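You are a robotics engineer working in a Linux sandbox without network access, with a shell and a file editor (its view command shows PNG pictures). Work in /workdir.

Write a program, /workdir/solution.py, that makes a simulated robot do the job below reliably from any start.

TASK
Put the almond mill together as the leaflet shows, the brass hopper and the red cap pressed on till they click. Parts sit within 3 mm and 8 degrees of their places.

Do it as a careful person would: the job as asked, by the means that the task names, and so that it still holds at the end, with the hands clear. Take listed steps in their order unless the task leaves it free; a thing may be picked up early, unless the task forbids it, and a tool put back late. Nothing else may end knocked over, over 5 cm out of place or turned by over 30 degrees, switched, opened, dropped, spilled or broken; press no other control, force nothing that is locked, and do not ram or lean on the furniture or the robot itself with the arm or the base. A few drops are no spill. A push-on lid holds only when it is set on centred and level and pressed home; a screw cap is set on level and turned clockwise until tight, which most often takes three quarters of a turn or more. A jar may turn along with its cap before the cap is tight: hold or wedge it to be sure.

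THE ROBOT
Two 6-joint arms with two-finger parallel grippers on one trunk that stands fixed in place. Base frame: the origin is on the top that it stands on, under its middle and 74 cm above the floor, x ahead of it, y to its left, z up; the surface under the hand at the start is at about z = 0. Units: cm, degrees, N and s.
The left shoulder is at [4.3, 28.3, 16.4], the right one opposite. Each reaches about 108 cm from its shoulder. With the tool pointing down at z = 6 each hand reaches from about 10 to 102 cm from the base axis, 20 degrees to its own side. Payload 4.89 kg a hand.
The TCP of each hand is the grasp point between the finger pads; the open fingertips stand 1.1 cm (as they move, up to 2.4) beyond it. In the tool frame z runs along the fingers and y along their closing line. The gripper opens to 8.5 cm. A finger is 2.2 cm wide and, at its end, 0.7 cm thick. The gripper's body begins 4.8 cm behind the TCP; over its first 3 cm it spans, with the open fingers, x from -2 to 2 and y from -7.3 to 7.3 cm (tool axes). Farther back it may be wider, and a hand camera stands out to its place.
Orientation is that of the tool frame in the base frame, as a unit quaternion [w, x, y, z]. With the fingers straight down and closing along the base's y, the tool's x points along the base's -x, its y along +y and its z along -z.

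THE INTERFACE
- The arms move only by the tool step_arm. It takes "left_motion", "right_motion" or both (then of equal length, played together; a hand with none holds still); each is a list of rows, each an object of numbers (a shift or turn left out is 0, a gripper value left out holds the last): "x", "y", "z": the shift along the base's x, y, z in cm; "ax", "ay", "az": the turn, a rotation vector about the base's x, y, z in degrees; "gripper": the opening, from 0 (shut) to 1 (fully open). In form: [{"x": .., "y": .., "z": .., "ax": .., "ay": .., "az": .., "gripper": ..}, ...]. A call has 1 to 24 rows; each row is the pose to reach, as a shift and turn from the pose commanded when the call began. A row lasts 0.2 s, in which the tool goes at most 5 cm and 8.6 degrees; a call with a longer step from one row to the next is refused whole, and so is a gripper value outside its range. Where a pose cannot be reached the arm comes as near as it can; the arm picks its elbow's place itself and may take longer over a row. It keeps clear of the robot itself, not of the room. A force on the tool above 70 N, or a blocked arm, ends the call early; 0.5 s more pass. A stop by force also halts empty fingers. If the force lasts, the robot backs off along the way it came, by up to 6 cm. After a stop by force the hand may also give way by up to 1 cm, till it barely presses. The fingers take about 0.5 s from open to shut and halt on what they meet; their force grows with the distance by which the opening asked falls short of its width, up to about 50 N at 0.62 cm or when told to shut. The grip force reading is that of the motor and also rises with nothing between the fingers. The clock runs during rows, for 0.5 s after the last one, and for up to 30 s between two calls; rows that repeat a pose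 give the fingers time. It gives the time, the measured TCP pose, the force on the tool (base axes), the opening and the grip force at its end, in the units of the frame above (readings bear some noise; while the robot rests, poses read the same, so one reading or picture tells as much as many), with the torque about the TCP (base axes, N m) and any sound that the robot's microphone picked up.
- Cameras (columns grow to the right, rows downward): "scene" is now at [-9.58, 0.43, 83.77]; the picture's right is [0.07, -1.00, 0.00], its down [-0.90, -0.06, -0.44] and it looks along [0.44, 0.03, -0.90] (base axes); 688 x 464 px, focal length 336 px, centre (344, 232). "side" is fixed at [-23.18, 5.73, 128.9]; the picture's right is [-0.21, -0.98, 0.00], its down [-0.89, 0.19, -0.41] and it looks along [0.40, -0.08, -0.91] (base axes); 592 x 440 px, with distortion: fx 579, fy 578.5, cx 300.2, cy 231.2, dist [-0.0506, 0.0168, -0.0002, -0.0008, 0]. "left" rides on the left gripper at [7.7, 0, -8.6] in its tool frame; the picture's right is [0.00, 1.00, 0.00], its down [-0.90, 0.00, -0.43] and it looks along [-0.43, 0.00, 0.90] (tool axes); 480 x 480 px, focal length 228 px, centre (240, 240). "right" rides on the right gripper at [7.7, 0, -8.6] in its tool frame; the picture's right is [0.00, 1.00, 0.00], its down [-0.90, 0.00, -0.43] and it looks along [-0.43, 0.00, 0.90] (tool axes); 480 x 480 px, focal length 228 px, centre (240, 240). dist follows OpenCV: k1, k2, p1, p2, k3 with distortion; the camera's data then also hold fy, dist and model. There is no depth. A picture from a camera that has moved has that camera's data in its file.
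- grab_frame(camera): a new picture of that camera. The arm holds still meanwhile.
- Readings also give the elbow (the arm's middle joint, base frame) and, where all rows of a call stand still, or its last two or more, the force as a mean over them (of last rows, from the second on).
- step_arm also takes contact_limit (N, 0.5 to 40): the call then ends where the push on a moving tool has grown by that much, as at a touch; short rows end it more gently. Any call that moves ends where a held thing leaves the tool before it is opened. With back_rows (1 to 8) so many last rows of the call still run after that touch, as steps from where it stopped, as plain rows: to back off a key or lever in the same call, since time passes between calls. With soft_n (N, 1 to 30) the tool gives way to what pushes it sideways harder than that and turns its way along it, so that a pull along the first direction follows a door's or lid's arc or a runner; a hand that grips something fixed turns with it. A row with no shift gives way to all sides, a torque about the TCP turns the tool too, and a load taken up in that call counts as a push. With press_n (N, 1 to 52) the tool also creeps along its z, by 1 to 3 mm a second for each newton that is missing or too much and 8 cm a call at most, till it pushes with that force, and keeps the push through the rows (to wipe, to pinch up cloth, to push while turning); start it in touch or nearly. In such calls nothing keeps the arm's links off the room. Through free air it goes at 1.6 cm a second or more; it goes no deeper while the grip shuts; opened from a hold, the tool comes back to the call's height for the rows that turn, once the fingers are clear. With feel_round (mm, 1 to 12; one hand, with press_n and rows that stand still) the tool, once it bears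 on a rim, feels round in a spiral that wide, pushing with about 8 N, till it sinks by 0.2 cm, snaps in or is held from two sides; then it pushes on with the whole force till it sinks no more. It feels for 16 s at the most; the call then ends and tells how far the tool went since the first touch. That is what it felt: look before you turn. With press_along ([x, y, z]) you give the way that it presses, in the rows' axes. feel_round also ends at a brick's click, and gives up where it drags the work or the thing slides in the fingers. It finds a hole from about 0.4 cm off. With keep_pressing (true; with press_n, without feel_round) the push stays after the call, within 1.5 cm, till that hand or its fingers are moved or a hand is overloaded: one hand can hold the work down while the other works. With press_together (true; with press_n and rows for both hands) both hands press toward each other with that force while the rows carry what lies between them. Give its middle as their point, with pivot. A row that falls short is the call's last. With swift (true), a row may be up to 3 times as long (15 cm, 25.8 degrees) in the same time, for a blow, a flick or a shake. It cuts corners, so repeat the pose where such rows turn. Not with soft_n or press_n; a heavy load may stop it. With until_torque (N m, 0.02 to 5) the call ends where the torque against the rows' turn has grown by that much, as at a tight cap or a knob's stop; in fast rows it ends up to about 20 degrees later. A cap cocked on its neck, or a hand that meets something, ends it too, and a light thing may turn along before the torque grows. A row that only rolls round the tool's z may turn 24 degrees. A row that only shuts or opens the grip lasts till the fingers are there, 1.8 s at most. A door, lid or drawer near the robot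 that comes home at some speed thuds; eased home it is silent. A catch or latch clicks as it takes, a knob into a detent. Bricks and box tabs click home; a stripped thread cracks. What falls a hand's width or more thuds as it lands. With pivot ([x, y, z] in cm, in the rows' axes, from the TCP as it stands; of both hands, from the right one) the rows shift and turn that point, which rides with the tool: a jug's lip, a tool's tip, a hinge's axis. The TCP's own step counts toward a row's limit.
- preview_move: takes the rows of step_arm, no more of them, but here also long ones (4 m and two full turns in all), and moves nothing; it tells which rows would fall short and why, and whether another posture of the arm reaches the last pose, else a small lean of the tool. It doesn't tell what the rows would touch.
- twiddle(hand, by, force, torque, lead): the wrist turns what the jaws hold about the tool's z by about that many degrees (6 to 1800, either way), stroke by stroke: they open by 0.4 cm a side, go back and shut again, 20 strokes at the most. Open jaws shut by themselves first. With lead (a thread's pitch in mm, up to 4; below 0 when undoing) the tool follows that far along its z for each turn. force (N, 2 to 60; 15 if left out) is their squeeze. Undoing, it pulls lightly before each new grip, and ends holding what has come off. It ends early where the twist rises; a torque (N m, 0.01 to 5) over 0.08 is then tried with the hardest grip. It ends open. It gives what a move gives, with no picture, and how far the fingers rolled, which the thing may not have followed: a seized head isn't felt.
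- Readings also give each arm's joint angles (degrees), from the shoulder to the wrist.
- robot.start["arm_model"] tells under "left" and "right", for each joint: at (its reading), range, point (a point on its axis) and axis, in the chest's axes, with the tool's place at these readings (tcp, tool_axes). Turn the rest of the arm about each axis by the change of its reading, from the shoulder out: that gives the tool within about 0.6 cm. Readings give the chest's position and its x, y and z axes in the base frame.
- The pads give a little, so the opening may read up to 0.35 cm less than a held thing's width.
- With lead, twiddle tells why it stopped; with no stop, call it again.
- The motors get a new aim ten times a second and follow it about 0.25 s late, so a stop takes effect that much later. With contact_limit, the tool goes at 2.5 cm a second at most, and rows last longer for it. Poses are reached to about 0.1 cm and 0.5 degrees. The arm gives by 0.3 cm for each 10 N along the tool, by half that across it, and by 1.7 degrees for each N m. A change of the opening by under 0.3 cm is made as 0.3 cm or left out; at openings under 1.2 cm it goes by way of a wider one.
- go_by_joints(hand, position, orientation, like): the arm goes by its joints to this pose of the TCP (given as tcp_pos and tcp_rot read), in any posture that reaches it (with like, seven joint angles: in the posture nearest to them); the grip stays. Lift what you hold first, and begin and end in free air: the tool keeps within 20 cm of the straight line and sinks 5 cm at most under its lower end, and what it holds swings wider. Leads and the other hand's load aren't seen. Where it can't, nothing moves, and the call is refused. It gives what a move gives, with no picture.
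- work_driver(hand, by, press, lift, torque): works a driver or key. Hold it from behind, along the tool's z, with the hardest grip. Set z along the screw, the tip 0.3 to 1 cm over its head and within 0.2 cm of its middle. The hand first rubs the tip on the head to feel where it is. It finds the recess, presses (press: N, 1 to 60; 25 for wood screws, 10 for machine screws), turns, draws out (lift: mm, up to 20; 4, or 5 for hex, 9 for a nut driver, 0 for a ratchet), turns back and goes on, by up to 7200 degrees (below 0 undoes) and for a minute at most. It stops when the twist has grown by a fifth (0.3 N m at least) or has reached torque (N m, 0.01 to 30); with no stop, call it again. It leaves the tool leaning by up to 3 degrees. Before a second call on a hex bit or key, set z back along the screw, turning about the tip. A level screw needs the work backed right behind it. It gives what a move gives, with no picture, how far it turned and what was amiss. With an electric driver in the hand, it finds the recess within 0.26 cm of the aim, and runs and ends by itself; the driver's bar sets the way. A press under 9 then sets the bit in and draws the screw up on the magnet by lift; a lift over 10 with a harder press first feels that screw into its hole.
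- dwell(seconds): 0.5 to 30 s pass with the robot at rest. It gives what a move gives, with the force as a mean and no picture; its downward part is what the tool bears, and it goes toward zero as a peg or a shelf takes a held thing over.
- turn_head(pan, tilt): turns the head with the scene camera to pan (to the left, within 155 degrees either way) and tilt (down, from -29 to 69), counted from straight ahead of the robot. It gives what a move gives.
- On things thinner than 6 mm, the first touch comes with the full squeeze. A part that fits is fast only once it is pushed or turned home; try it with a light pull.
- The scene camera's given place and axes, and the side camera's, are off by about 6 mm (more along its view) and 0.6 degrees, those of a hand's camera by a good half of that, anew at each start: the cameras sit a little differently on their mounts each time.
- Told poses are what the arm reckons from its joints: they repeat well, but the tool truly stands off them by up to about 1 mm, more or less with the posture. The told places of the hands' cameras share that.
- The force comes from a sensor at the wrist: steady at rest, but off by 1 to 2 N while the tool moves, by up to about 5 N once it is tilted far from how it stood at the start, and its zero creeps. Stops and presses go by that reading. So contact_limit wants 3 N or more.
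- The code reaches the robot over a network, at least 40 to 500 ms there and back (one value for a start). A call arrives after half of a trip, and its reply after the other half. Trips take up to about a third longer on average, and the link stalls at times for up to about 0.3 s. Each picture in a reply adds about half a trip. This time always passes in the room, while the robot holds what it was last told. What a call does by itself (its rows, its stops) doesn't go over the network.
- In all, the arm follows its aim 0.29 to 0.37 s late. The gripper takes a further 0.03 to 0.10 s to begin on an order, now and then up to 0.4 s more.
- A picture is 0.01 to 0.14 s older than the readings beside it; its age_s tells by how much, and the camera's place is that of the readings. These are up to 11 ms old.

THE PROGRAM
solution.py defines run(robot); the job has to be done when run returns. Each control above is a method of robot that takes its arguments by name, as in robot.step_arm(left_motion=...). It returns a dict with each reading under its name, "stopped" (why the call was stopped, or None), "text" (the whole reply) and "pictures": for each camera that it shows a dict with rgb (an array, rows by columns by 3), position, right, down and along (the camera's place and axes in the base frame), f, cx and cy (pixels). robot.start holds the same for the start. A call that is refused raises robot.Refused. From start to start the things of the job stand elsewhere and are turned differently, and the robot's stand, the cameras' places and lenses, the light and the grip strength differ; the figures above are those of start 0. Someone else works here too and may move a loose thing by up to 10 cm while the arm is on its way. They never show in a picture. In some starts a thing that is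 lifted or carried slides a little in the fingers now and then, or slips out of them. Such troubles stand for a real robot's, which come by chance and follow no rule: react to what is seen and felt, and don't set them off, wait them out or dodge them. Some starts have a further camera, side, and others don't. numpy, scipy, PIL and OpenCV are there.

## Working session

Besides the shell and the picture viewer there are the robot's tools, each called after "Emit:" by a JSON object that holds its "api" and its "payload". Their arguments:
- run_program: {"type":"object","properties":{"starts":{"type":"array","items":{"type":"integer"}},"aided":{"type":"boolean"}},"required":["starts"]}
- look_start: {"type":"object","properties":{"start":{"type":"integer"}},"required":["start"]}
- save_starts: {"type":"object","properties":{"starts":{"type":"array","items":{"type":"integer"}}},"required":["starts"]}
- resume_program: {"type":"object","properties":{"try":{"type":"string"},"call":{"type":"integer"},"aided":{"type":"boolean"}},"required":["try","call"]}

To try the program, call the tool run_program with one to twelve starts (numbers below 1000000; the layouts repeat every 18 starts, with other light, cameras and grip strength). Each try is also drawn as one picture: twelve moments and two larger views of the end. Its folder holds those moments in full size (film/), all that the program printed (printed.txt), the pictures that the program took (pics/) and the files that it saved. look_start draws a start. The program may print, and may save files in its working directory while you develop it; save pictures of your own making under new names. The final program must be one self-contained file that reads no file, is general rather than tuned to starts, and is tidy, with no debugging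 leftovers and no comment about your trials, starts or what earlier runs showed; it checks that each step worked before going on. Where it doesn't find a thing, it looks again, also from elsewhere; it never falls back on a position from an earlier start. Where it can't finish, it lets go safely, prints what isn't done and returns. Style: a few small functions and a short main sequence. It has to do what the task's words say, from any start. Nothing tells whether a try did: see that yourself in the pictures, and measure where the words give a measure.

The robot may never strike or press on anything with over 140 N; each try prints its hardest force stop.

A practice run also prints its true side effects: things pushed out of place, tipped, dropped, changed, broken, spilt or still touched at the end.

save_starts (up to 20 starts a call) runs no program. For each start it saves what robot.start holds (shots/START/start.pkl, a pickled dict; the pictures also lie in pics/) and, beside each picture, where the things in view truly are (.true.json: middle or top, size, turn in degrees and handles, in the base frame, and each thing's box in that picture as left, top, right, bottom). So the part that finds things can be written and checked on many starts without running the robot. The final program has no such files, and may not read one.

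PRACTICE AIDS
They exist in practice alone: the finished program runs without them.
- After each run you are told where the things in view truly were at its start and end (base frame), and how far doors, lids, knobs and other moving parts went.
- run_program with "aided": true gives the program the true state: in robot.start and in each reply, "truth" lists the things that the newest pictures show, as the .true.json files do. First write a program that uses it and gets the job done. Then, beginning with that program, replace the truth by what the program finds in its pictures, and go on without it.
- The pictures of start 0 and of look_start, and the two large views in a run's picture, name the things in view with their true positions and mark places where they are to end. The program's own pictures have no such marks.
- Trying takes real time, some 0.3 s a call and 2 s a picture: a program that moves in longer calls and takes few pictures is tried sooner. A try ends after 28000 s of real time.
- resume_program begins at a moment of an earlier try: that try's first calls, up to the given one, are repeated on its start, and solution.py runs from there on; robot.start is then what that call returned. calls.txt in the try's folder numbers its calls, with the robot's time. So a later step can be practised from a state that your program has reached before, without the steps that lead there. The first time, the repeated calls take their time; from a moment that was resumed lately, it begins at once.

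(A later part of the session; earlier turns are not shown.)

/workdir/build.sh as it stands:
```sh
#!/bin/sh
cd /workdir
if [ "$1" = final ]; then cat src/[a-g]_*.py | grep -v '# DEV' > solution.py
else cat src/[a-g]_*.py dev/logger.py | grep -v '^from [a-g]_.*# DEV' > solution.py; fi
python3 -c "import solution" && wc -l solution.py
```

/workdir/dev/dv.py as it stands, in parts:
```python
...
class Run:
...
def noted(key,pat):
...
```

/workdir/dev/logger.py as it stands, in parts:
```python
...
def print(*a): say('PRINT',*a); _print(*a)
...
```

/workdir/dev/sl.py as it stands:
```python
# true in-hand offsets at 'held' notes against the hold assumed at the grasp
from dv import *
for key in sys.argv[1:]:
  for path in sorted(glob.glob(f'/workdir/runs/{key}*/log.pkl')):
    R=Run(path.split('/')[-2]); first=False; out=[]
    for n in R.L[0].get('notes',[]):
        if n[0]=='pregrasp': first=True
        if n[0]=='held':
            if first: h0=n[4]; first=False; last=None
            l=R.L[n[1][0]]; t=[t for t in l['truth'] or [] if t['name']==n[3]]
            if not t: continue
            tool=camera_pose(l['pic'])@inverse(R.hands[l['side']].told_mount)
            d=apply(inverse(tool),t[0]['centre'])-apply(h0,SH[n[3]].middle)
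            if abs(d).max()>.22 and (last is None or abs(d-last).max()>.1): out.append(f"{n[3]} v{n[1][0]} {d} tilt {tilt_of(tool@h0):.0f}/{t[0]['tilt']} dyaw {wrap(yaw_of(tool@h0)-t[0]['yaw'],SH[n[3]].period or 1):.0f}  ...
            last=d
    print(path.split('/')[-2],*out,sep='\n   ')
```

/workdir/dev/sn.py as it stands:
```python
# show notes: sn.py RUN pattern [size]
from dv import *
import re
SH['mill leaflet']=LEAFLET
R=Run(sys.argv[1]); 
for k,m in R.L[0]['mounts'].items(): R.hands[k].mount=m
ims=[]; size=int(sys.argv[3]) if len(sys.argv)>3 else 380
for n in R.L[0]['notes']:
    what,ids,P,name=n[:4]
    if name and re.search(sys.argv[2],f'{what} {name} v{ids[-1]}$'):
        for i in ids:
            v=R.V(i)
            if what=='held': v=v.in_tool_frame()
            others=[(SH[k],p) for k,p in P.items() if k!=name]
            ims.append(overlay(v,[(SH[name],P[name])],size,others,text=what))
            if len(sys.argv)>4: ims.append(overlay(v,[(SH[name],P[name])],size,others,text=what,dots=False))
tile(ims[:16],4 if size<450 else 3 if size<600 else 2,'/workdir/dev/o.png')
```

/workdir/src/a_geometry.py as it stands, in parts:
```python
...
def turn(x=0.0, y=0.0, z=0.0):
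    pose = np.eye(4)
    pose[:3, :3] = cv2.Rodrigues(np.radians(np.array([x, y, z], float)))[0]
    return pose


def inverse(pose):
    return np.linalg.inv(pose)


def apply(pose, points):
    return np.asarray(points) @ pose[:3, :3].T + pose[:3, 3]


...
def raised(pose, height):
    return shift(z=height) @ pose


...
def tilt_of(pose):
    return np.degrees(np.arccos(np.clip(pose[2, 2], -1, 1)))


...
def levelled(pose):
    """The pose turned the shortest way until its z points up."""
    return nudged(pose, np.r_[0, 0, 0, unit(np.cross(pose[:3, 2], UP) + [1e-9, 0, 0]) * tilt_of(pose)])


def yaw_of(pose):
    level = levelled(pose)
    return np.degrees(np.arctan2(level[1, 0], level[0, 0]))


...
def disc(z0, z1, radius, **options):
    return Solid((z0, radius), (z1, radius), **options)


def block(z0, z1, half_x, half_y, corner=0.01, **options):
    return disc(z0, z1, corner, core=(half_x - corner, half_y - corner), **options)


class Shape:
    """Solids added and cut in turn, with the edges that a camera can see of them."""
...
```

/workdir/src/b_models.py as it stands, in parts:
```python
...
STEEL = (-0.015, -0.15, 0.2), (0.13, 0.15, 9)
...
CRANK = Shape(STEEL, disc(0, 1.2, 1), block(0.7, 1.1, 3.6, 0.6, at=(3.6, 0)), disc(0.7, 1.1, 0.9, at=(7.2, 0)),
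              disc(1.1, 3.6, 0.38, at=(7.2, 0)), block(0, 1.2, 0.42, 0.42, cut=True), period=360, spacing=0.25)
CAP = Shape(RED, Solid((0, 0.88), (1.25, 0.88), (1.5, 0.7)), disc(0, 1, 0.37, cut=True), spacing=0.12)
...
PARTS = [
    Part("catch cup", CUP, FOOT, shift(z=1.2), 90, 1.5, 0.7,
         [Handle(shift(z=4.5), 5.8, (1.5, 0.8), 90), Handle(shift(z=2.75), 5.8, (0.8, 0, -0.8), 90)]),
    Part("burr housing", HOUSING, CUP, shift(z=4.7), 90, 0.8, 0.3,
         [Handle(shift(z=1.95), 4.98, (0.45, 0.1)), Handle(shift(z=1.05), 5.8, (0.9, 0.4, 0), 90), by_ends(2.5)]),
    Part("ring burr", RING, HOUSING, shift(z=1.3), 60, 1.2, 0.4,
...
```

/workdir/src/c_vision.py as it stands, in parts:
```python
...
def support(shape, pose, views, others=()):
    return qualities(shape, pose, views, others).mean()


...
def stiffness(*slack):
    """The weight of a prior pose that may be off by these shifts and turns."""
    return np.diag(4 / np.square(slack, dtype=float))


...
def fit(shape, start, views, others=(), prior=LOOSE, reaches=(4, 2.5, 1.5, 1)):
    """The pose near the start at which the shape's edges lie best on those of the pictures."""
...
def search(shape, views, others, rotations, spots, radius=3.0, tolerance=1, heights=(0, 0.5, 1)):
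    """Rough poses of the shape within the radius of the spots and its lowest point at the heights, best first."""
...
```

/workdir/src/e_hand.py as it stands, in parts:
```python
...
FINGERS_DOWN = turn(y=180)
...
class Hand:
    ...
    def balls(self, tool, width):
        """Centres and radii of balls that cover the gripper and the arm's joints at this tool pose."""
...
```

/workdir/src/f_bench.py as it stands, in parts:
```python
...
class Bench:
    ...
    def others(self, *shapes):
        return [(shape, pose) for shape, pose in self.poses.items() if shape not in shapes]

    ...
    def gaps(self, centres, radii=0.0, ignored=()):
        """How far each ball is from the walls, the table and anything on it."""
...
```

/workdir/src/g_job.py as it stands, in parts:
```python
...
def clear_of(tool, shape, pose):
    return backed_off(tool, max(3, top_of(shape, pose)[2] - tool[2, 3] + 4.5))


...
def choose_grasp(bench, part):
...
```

```bash
cd /workdir; for s in 1 4; do grep -E "catch cup|mill foot" runs/014_start$s/notes.txt | head -9 | cut -c1-170; done;  grep -v preview runs/014_start11/notes.txt | sed -n '4,20p' | cut -c1-170; ./py sl.py 014; grep -h "held" runs/014_*/notes.txt | awk '{print}' | python3 -c "
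import sys,re,numpy as np
for l in sys.stdin:
    m=re.search(r'change \[([^]]*)\]',l)
    if m and abs(float(m.group(1).split()[2]))>.1: print(l[:160].rstrip())
"
```

```text
[33 82s] located catch cup v14 sup 0.51 at [39.5 32.4  3.8] err [ 0.    0.06 -0.04] tilt 0/0 dyaw -0
[36 85s] pregrasp catch cup v15 sup 0.57 at [39.5 32.4  3.8] err [ 0.01  0.06 -0.03] tilt 0/0 dyaw -0 lean 0 yaw 6 tcp [0.   0.   4.95] open 8.2 handle 0
[44 100s] held catch cup v16 sup 0.51 sc 0.46/0.38 change [-0.09  0.01  0.02 -0.4  -0.7  -0.42]  err [ 0.07 -0.02  0.12] tilt 1/0 dyaw 1
[46 102s] held catch cup v17 sup 0.47 sc 0.43/0.37 change [-0.07  0.02 -0.   -0.05 -0.61  0.06]  err [0.18 0.04 0.08] tilt 1/1 dyaw 0
[46 102s] tracked 0.71 mill foot v17 sup 0.71 at [40.5  2.3  1.4] err [0.04 0.04 0.  ] tilt 0/0 dyaw 0
[51 111s] held catch cup v18 sup 0.56 sc 0.48/0.48 change [-0.03  0.05  0.14 -0.46  0.44 -0.2 ]  err [ 0.19  0.05 -0.1 ] tilt 1/1 dyaw 0
[55 116s] held catch cup v19 sup 0.54 sc 0.53/0.38 change [ 0.02  0.01 -0.01 -0.16  0.09  0.01]  err [ 0.19  0.08 -0.1 ] tilt 0/1 dyaw 0
[59 121s] held catch cup v20 sup 0.56 sc 0.56/0.42 change [ 0.    0.   -0.01 -0.03  0.02  0.04]  err [ 0.14 -0.04 -0.03] tilt 0/1 dyaw 0
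[67 136s] located catch cup v22 sup 0.68 at [40.5  2.4  4. ] err [0.04 0.07 0.01] tilt 0/0 dyaw 0
[33 88s] located catch cup v14 sup 0.41 at [39.5 34.1  3.8] err [ 0.11  0.09 -0.04] tilt 0/0 dyaw 0
[36 92s] pregrasp catch cup v15 sup 0.41 at [39.5 34.1  3.8] err [ 0.13  0.09 -0.03] tilt 0/0 dyaw 0 lean 0 yaw 20 tcp [ 0.   -0.    4.95] open 8.2 handle 0
[44 109s] held catch cup v16 sup 0.40 sc 0.03/0.27 change [ 0.12 -0.03  1.36 -0.8  -1.54  0.01]  err [-0.15 -0.04  0.7 ] tilt 2/0 dyaw -0
[48 115s] held catch cup v17 sup 0.44 sc 0.30/0.37 change [-0.02  0.05  0.32 -0.47  0.04 -0.31]  err [-0.13 -0.06  0.65] tilt 0/2 dyaw 0
[48 115s] tracked 0.69 mill foot v17 sup 0.70 at [25.5  6.5  1.4] err [ 0.07  0.01 -0.01] tilt 0/0 dyaw 0
[53 123s] held catch cup v18 sup 0.44 sc 0.44/0.36 change [-0.01  0.02  0.02 -0.32 -0.1   0.14]  err [-0.03 -0.08  0.69] tilt 0/2 dyaw -0
[57 130s] held catch cup v19 sup 0.46 sc 0.45/0.38 change [ 0.01 -0.    0.02 -0.03 -0.02  0.05]  err [-0.08 -0.05  0.6 ] tilt 0/2 dyaw 0
[61 135s] held catch cup v20 sup 0.47 sc 0.46/0.37 change [-0.02  0.01  0.02  0.01 -0.02 -0.1 ]  err [-0.01 -0.06  0.56] tilt 0/2 dyaw 0
[65 142s] held catch cup v21 sup 0.46 sc 0.46/0.36 change [-0.01  0.    0.01  0.06  0.1  -0.05]  err [-0.06 -0.01  0.53] tilt 0/2 dyaw 0
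[34 79s] not recognised catch cup v14 sup 0.25 at [ 38.  -43.5   2.3] err [ 16.08 -84.23  -1.27] tilt 8/15 dyaw 22
[43 91s] stock walls [69.22 70.4 ] 0.68 cup 0.60 housing 0.76 burr 0.78 spindle 0.56 hopper 0.73 lid 0.58 crank 0.63 cap 0.68 grip 0.81
[47 102s] located catch cup v20 sup 0.65 at [21.8 40.8  3.7] err [-0.08  0.09  0.06] tilt 15/15 dyaw -1
[50 107s] pregrasp catch cup v21 sup 0.64 at [21.8 40.8  3.7] err [-0.07  0.11  0.06] tilt 15/15 dyaw -1 lean 30 yaw -34 tcp [ 0.   -0.22  4.89] open 8.2 handle 0
[52 113s] gripped w 5.8 F [1.2 0.  2. ] 
[56 121s] put down at [36.22 36.    6.38] tool tilt 30 part 0 w 5.8 F [ 2.8 -0.4  2. ] touch
[62 129s] located catch cup v23 sup 0.63 at [35.9 36.   3.8] err [-0.02  0.03 -0.04] tilt 0/0 dyaw -0
[65 133s] pregrasp catch cup v24 sup 0.18 at [35.9 36.   3.8] err [ 5.68 -0.07 -0.03] tilt 0/0 dyaw 3 lean 0 yaw -0 tcp [-0.    0.    4.95] open 8.2 handle 0
[65 133s] PRINT catch cup: it is no longer there
[69 137s] located catch cup v26 sup 0.24 at [35.7 35.9  3.8] err [ 5.49 -0.23 -0.03] tilt 0/0 dyaw -0
[72 142s] pregrasp catch cup v27 sup 0.22 at [35.7 35.8  3.8] err [ 5.49 -0.25 -0.03] tilt 0/0 dyaw -0 lean 0 yaw -3 tcp [0.   0.   4.95] open 8.2 handle 0
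[74 146s] gripped w 0.0 F [-0.4 -0.6  0. ] 
[75 148s] PRINT catch cup: the fingers did not close on it
[80 153s] located catch cup v29 sup 0.29 at [36.2 36.7  3.7] err [ 5.98  0.63 -0.06] tilt 78/0 dyaw 23
[84 160s] pregrasp catch cup v30 sup 0.13 at [36.2 36.7  3.7] err [ 5.98  0.6  -0.06] tilt 78/0 dyaw 23 lean 40 yaw 9 tcp [-0.56  0.    4.62] open 8.2 handle 0
[84 160s] PRINT catch cup: it is no longer there
[89 166s] not recognised catch cup v32 sup 0.23 at [36.5 38.4  4.3] err [6.31 2.32 0.53] tilt 12/0 dyaw 3
014_start1
014_start11
   catch cup v40 [-0.03  0.02  1.8 ] tilt 1/1 dyaw 0 lean 1
014_start13
   catch cup v16 [-0.01 -0.01  1.69] tilt 1/0 dyaw -0 lean 1
   mill crank v64 [-0.19 -0.03  0.25] tilt 2/1 dyaw 0 lean 8
014_start15
014_start2
014_start3
014_start4
   catch cup v16 [0.07 0.02 2.06] tilt 0/0 dyaw -0 lean 0
   catch cup v17 [0.07 0.03 2.36] tilt 2/2 dyaw -0 lean 2
   hopper lid v57 [ 0.22  0.05 -0.19] tilt 0/0 dyaw 0 lean 0
014_start6
[51 111s] held catch cup v18 sup 0.56 sc 0.48/0.48 change [-0.03  0.05  0.14 -0.46  0.44 -0.2 ]  err [ 0.19  0.05 -0.1 ] tilt 1/1 dyaw 0
[112 208s] held catch cup v40 sup 0.52 sc 0.07/0.41 change [ 0.09  0.02  1.38 -1.1  -1.32 -0.39]  err [-0.22 -0.15  0.48] tilt 2/1 dyaw 1
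[439 736s] held spindle cap v121 sup 0.65 sc 0.49/0.54 change [-0.08 -0.04  0.3  -0.01 -0.02  0.01]  err [ 0.1  -0.03 -0.22] tilt 0/0
[44 88s] held catch cup v16 sup 0.53 sc -0.04/0.45 change [ 0.03 -0.05  1.35 -0.58 -1.64 -0.15]  err [-0.16 -0.11  0.31] tilt 2/0 dyaw -0
[220 354s] held mill crank v63 sup 0.61 sc 0.51/0.51 change [-0.11 -0.02  0.29  0.15  2.31 -0.16]  err [0.05 0.07 0.04] tilt 2/2 dyaw -0
[44 109s] held catch cup v16 sup 0.40 sc 0.03/0.27 change [ 0.12 -0.03  1.36 -0.8  -1.54  0.01]  err [-0.15 -0.04  0.7 ] tilt 2/0 dyaw -0
[48 115s] held catch cup v17 sup 0.44 sc 0.30/0.37 change [-0.02  0.05  0.32 -0.47  0.04 -0.31]  err [-0.13 -0.06  0.65] tilt 0/2 dyaw 0
```

```bash
cd /workdir; cat > dev/t1.py <<'EOF'
from dv import *
from g_job import *
import g_job
for b,sh,V in noted('014_start13','spindle burr spindle v76'):
    b.hand.reaches=lambda *a:True; b.walls=np.array([68,73])
    h,o,t=choose_grasp(b,PARTS[7]); print(o,t[:3,3],yaw_of(t@FINGERS_DOWN),tilt_of(t@FINGERS_DOWN),t[:3,2])
    c=clear_of(t,CAP,b.poses[CAP]); print(c[:3,3],apply(b.poses[CRANK],[7.2,0,1.1]))
    for r in np.arange(0,12,.75):
        C,Rr=b.hand.balls(raised(c,r),o); g=b.gaps(C,Rr); i=g.argmin(); print(r,round(g[i],2),apply(inverse(raised(c,r)),C[i]),Rr[i].round(2), 'pin in tool',apply(inverse(raised(c,r))@b.poses[CRANK],[7.2,0,1.1]))
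EOF
./py t1.py; ./py sn.py 014_start4 '(located|tracked.*) mill crank' 400
```

```text
4.16 [32.18 -4.37  3.27] 95.04130963022237 19.931191620265185 [-0.03  0.34 -0.94]
[32.18 -4.37  6.27] [32.83 -2.42 15.95]
0.0 0.19 [  0.  -0. -11.] 4.6 pin in tool [-5.08 -0.83 -8.46]
0.75 0.19 [  0.  -0. -11.] 4.6 pin in tool [-4.82 -0.83 -7.75]
1.5 0.18 [  0.  -0. -11.] 4.6 pin in tool [-4.56 -0.83 -7.05]
2.25 0.18 [ -0.  -0. -11.] 4.6 pin in tool [-4.31 -0.83 -6.34]
3.0 0.17 [  0.  -0. -11.] 4.6 pin in tool [-4.05 -0.83 -5.64]
3.75 0.17 [  0.  -0. -11.] 4.6 pin in tool [-3.8  -0.83 -4.93]
4.5 0.48 [-1.95 -1.73 -3.61] 0.23 pin in tool [-3.54 -0.83 -4.23]
5.25 0.44 [-1.95 -1.73 -3.61] 0.23 pin in tool [-3.29 -0.83 -3.52]
6.0 0.44 [-1.95 -1.73 -3.61] 0.23 pin in tool [-3.03 -0.83 -2.82]
6.75 0.66 [-1.95 -2.3  -1.66] 0.04 pin in tool [-2.77 -0.83 -2.11]
7.5 0.66 [-1.95 -2.3  -1.66] 0.04 pin in tool [-2.52 -0.83 -1.41]
8.25 0.75 [-1.4  -2.1  -1.56] 0.03 pin in tool [-2.26 -0.83 -0.7 ]
9.0 0.61 [-1.1  -2.1   0.17] 0.0 pin in tool [-2.01 -0.82  0.  ]
9.75 0.47 [-1.1  -2.1   1.04] 0.0 pin in tool [-1.75 -0.82  0.71]
10.5 0.4 [-1.1  -2.1   1.84] 0.0 pin in tool [-1.5  -0.82  1.41]
11.25 0.38 [-1.1  -2.1   2.24] 0.0 pin in tool [-1.24 -0.82  2.12]
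```

View /workdir/dev/o.png

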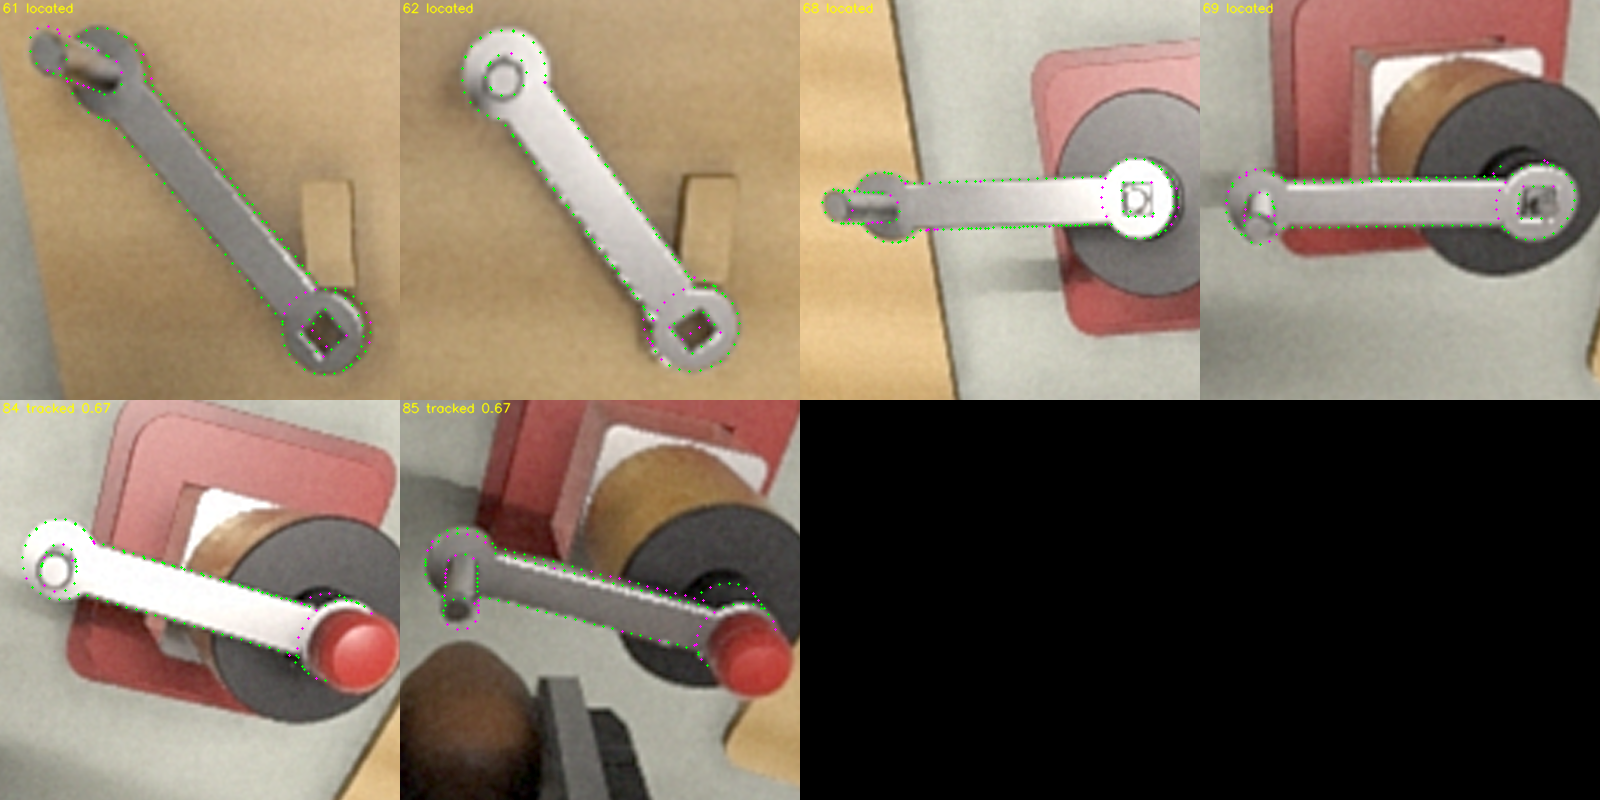

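```bash
cd /workdir; sed -n '255,262p' runs/014_start13/calls.txt | cut -c1-200; cat > dev/t1.py <<'EOF'
from dv import *
from f_bench import *
R=Run('014_start13')
for i in (66,68,72,73,74,75,76,77,78): print(i,R.L[i]['call'],[(t['centre'],t['yaw'],t['tilt']) for t in R.L[i]['truth'] if t['name']=='mill crank'])
D=[]
for key in ('014_start4','014_start2','014_start15','014_start1','013_start7','013_start5'):
    for b,sh,V in noted(key,'^(located|tracked.*) mill crank'):
        t=b.truth['mill crank']; p=b.poses[sh]
        if p[2,3]>10 or t['tilt'] in (0,):
            for v in V: v.maps={}
            D.append((levelled(p)@turn(y=t['tilt']),V,b.others(sh),t))
print(len(D),D[0][3])
def mk(P): return Shape(STEEL, disc(0, 1.2, P['hr']), block(P['a0'], P['a1'], P['L']/2, P['w'], at=(P['L']/2, 0)), disc(P['e0'], P['e1'], P['er'], at=(P['L'], 0)),
              disc(P['e1'], P['top'], P['pr'], at=(P['L'], 0)), block(0, 1.2, P['sq'], P['sq'], cut=True), period=360, spacing=0.1)
P=dict(hr=1,a0=.7,a1=1.1,e0=.7,e1=1.1,w=.6,L=7.2,er=.9,top=3.6,pr=.38,sq=.42)
poses=[d[0] for d in D]
for it in range(3):
    s=mk(P); poses=[fit(s,p,d[1],d[2],stiffness(.3,.3,.03,.05,.05,5),(2.5,1.5,1)) for p,d in zip(poses,D)]
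    for k in P:
        st=.1 if k in('a0','a1','e0','e1','top') else .03
        vals=P[k]+st*np.arange(-3,4); sc=[]
        for v in vals:
            Q={**P,k:v}
            if Q['a0']>=Q['a1']-.05 or Q['e0']>=Q['e1']-.05: sc.append(0); continue
            s=mk(Q); sc.append(np.mean([support(s,p,d[1],d[2]) for p,d in zip(poses,D)]))
        P[k]=round(vals[np.argmax(sc)],2)
        if it==2: print(k,P[k],np.round(np.array(sc)*1000).astype(int))
    print(P,max(sc))
EOF
./py t1.py
```

```text
255 409.3 s preview_move
256 411.1 s step_arm
257 414.8 s step_arm
258 417.7 s step_arm
259 419.8 s step_arm
260 421.6 s step_arm
261 425.4 s step_arm
262 427.9 s step_arm
66 232 [([32.8, 1.2, 16.4], -90.0, 5)]
68 236 [([32.8, 1.2, 16.4], -90.0, 5)]
72 244 [([32.8, 1.2, 16.4], -90.0, 5)]
73 246 [([32.8, 1.2, 16.4], -90.0, 5)]
74 249 [([32.8, 1.2, 16.4], -90.0, 5)]
75 252 [([32.8, 1.2, 16.4], -90.0, 5)]
76 254 [([32.8, 1.2, 16.4], -90.0, 5)]
77 263 [([32.7, 1.2, 16.4], -90.0, 6)]
78 266 [([32.7, 1.2, 16.4], -90.0, 6)]
14 {'name': 'mill crank', 'centre': [25.4, 2.6, 16.4], 'size': [9.1, 2.0, 3.6], 'yaw': -88.0, 'tilt': 5, 'foot_top_z': [14.2, 18.6]}
{'hr': np.float64(0.97), 'a0': np.float64(0.9), 'a1': np.float64(1.2), 'e0': np.float64(0.8), 'e1': np.float64(1.2), 'w': np.float64(0.6), 'L': np.float64(7.2), 'er': np.float64(0.9), 'top': np.float64(3.6), 'pr': np.float64(0.35), 'sq': np.float64(0.39)} 0.6896850286895214
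{'hr': np.float64(1.0), 'a0': np.float64(1.0), 'a1': np.float64(1.2), 'e0': np.float64(1.0), 'e1': np.float64(1.2), 'w': np.float64(0.6), 'L': np.float64(7.17), 'er': np.float64(0.93), 'top': np.float64(3.6), 'pr': np.float64(0.35), 'sq': np.float64(0.39)} 0.7003977172535593
hr 1.0 [681 693 703 705 695 679 661]
a0 1.0 [680 689 696 705 684   0   0]
a1 1.2 [  0   0 648 705 648 630 615]
e0 1.0 [696 700 702 705 694   0   0]
e1 1.2 [  0   0 678 705 679 670 662]
w 0.6 [619 663 698 705 675 621 562]
L 7.17 [668 684 700 705 698 687 673]
er 0.93 [675 691 704 705 693 672 649]
top 3.6 [693 697 701 705 704 700 692]
pr 0.35 [692 699 702 705 701 694 680]
sq 0.39 [702 703 705 705 704 701 695]
{'hr': np.float64(1.0), 'a0': np.float64(1.0), 'a1': np.float64(1.2), 'e0': np.float64(1.0), 'e1': np.float64(1.2), 'w': np.float64(0.6), 'L': np.float64(7.17), 'er': np.float64(0.93), 'top': np.float64(3.6), 'pr': np.float64(0.35), 'sq': np.float64(0.39)} 0.70487556394864
```

```bash
cd /workdir; cat src/[a-e]_*.py | grep -v '^from [a-g]_.*# DEV' > solution.py; cat >> solution.py <<'EOF'
def run(robot):
    print({k:v for k,v in robot.start.items() if k.startswith('right')})
    r=robot.step_arm(left_motion=[dict(x=-1.8*i,y=-3.0*i,z=-.5*i) for i in range(1,11)])
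    r=robot.step_arm(left_motion=[dict(x=0,y=-.8*i,z=-1.3*i,ay=-5.5*i) for i in range(1,11)])
    print(r['left_tcp_pos'],r['stopped'])
    for c in('left','right'): cv2.imwrite(f'see_{c}.png',robot.grab_frame(camera=c)['pictures'][c]['rgb'][...,::-1])
EOF
```

```text
(no output)
```

Emit:
{"api": "resume_program", "payload": {"try": "014_start13", "call": 258}}

```text
start 13: the program ran to its end; ended at 423 s after 4 calls; force stops 0; side effects: mill crank is still touched; picture: runs/015_start13/film.png
truly, at the start (base frame, cm): mill foot middle [32.8, 4.9, 1.4], turned -93.0 degrees; catch cup middle [32.5, 17.1, 3.8], turned -81.0 degrees; burr housing middle [18.7, 20.4, 2.0], turned -35.0 degrees; ring burr middle [42.8, 16.8, 1.8], turned 48.0 degrees; burr spindle middle [38.0, 23.0, 6.6], turned -90.0 degrees; hopper lid middle [28.6, -17.1, 2.0], turned 176.0 degrees; mill crank middle [26.8, -27.8, 2.2], turned -75.0 degrees; wooden grip middle [17.4, -15.6, 1.2], turned -136.0 degrees; hopper middle [39.2, -7.3, 4.1], turned -179.0 degrees; spindle cap middle [32.1, -3.8, 0.9], turned 180.0 degrees; mill leaflet middle [57.0, 6.0, 13.3], turned -90.0 degrees; mill parts board middle [32.0, 28.5, 1.2], turned -90.0 degrees; crank board middle [32.0, -16.5, 1.0], turned -90.0 degrees
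truly, at the end (base frame, cm): mill foot middle [32.8, 4.9, 1.4], turned -93.0 degrees; catch cup middle [32.8, 5.0, 3.9], turned -93.0 degrees; burr housing middle [32.7, 5.0, 7.2], turned -3.0 degrees; ring burr middle [32.8, 5.0, 8.4], turned 57.0 degrees; burr spindle middle [32.8, 4.5, 11.5], turned -90.0 degrees; hopper lid middle [32.7, 4.3, 14.0], turned 168.0 degrees; mill crank middle [32.8, 0.3, 16.1], turned -90.0 degrees; wooden grip middle [17.4, -15.6, 1.2], turned -136.0 degrees; hopper middle [32.8, 4.7, 10.5], turned -174.0 degrees; spindle cap middle [32.1, -3.8, 0.9], turned 180.0 degrees; crank board middle [32.0, -16.5, 1.0], turned -90.0 degrees; mill leaflet middle [57.0, 6.0, 13.3], turned -90.0 degrees; mill parts board middle [32.0, 28.5, 1.2], turned -90.0 degrees; napkin middle [33.6, -48.8, 3.2], its own corners [[34.8, -41.5, 0.0], [39.9, -49.2, 0.4], [32.7, -56.8, 0.1], [29.3, -49.5, 3.5]], 19% lying open
{'right_tcp_pos': [32.49, -4.59, 7.75], 'right_tcp_rot': [-0.146, 0.723, -0.66, -0.141], 'right_wrist_force': [0.8, -18.1, 37.4], 'right_torque': [2.09, -0.05, -0.04], 'right_grip_width': 4.12, 'right_grip_force': 0.1, 'right_joint angles': [25.8, 2.6, 0.0, 138.9, 151.5, 68.8, -67.5], 'right_elbow': [7.41, -40.48, 58.89], "right joints allow a turn about the tool's z of": [240.0, -110.0]}
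[19.93, 2.92, 16.5] None
```

```bash
cd /workdir; ./build.sh; python3 -c "
import cv2,numpy as np
a=[cv2.resize(cv2.imread(f'runs/015_start13/see_{c}.png'),None,fx=1.5,fy=1.5,interpolation=cv2.INTER_CUBIC) for c in('left','right')]
cv2.imwrite('dev/o.png',(255*(np.hstack(a)/255)**.7).astype('uint8'))"
```

```text
1385 solution.py
```

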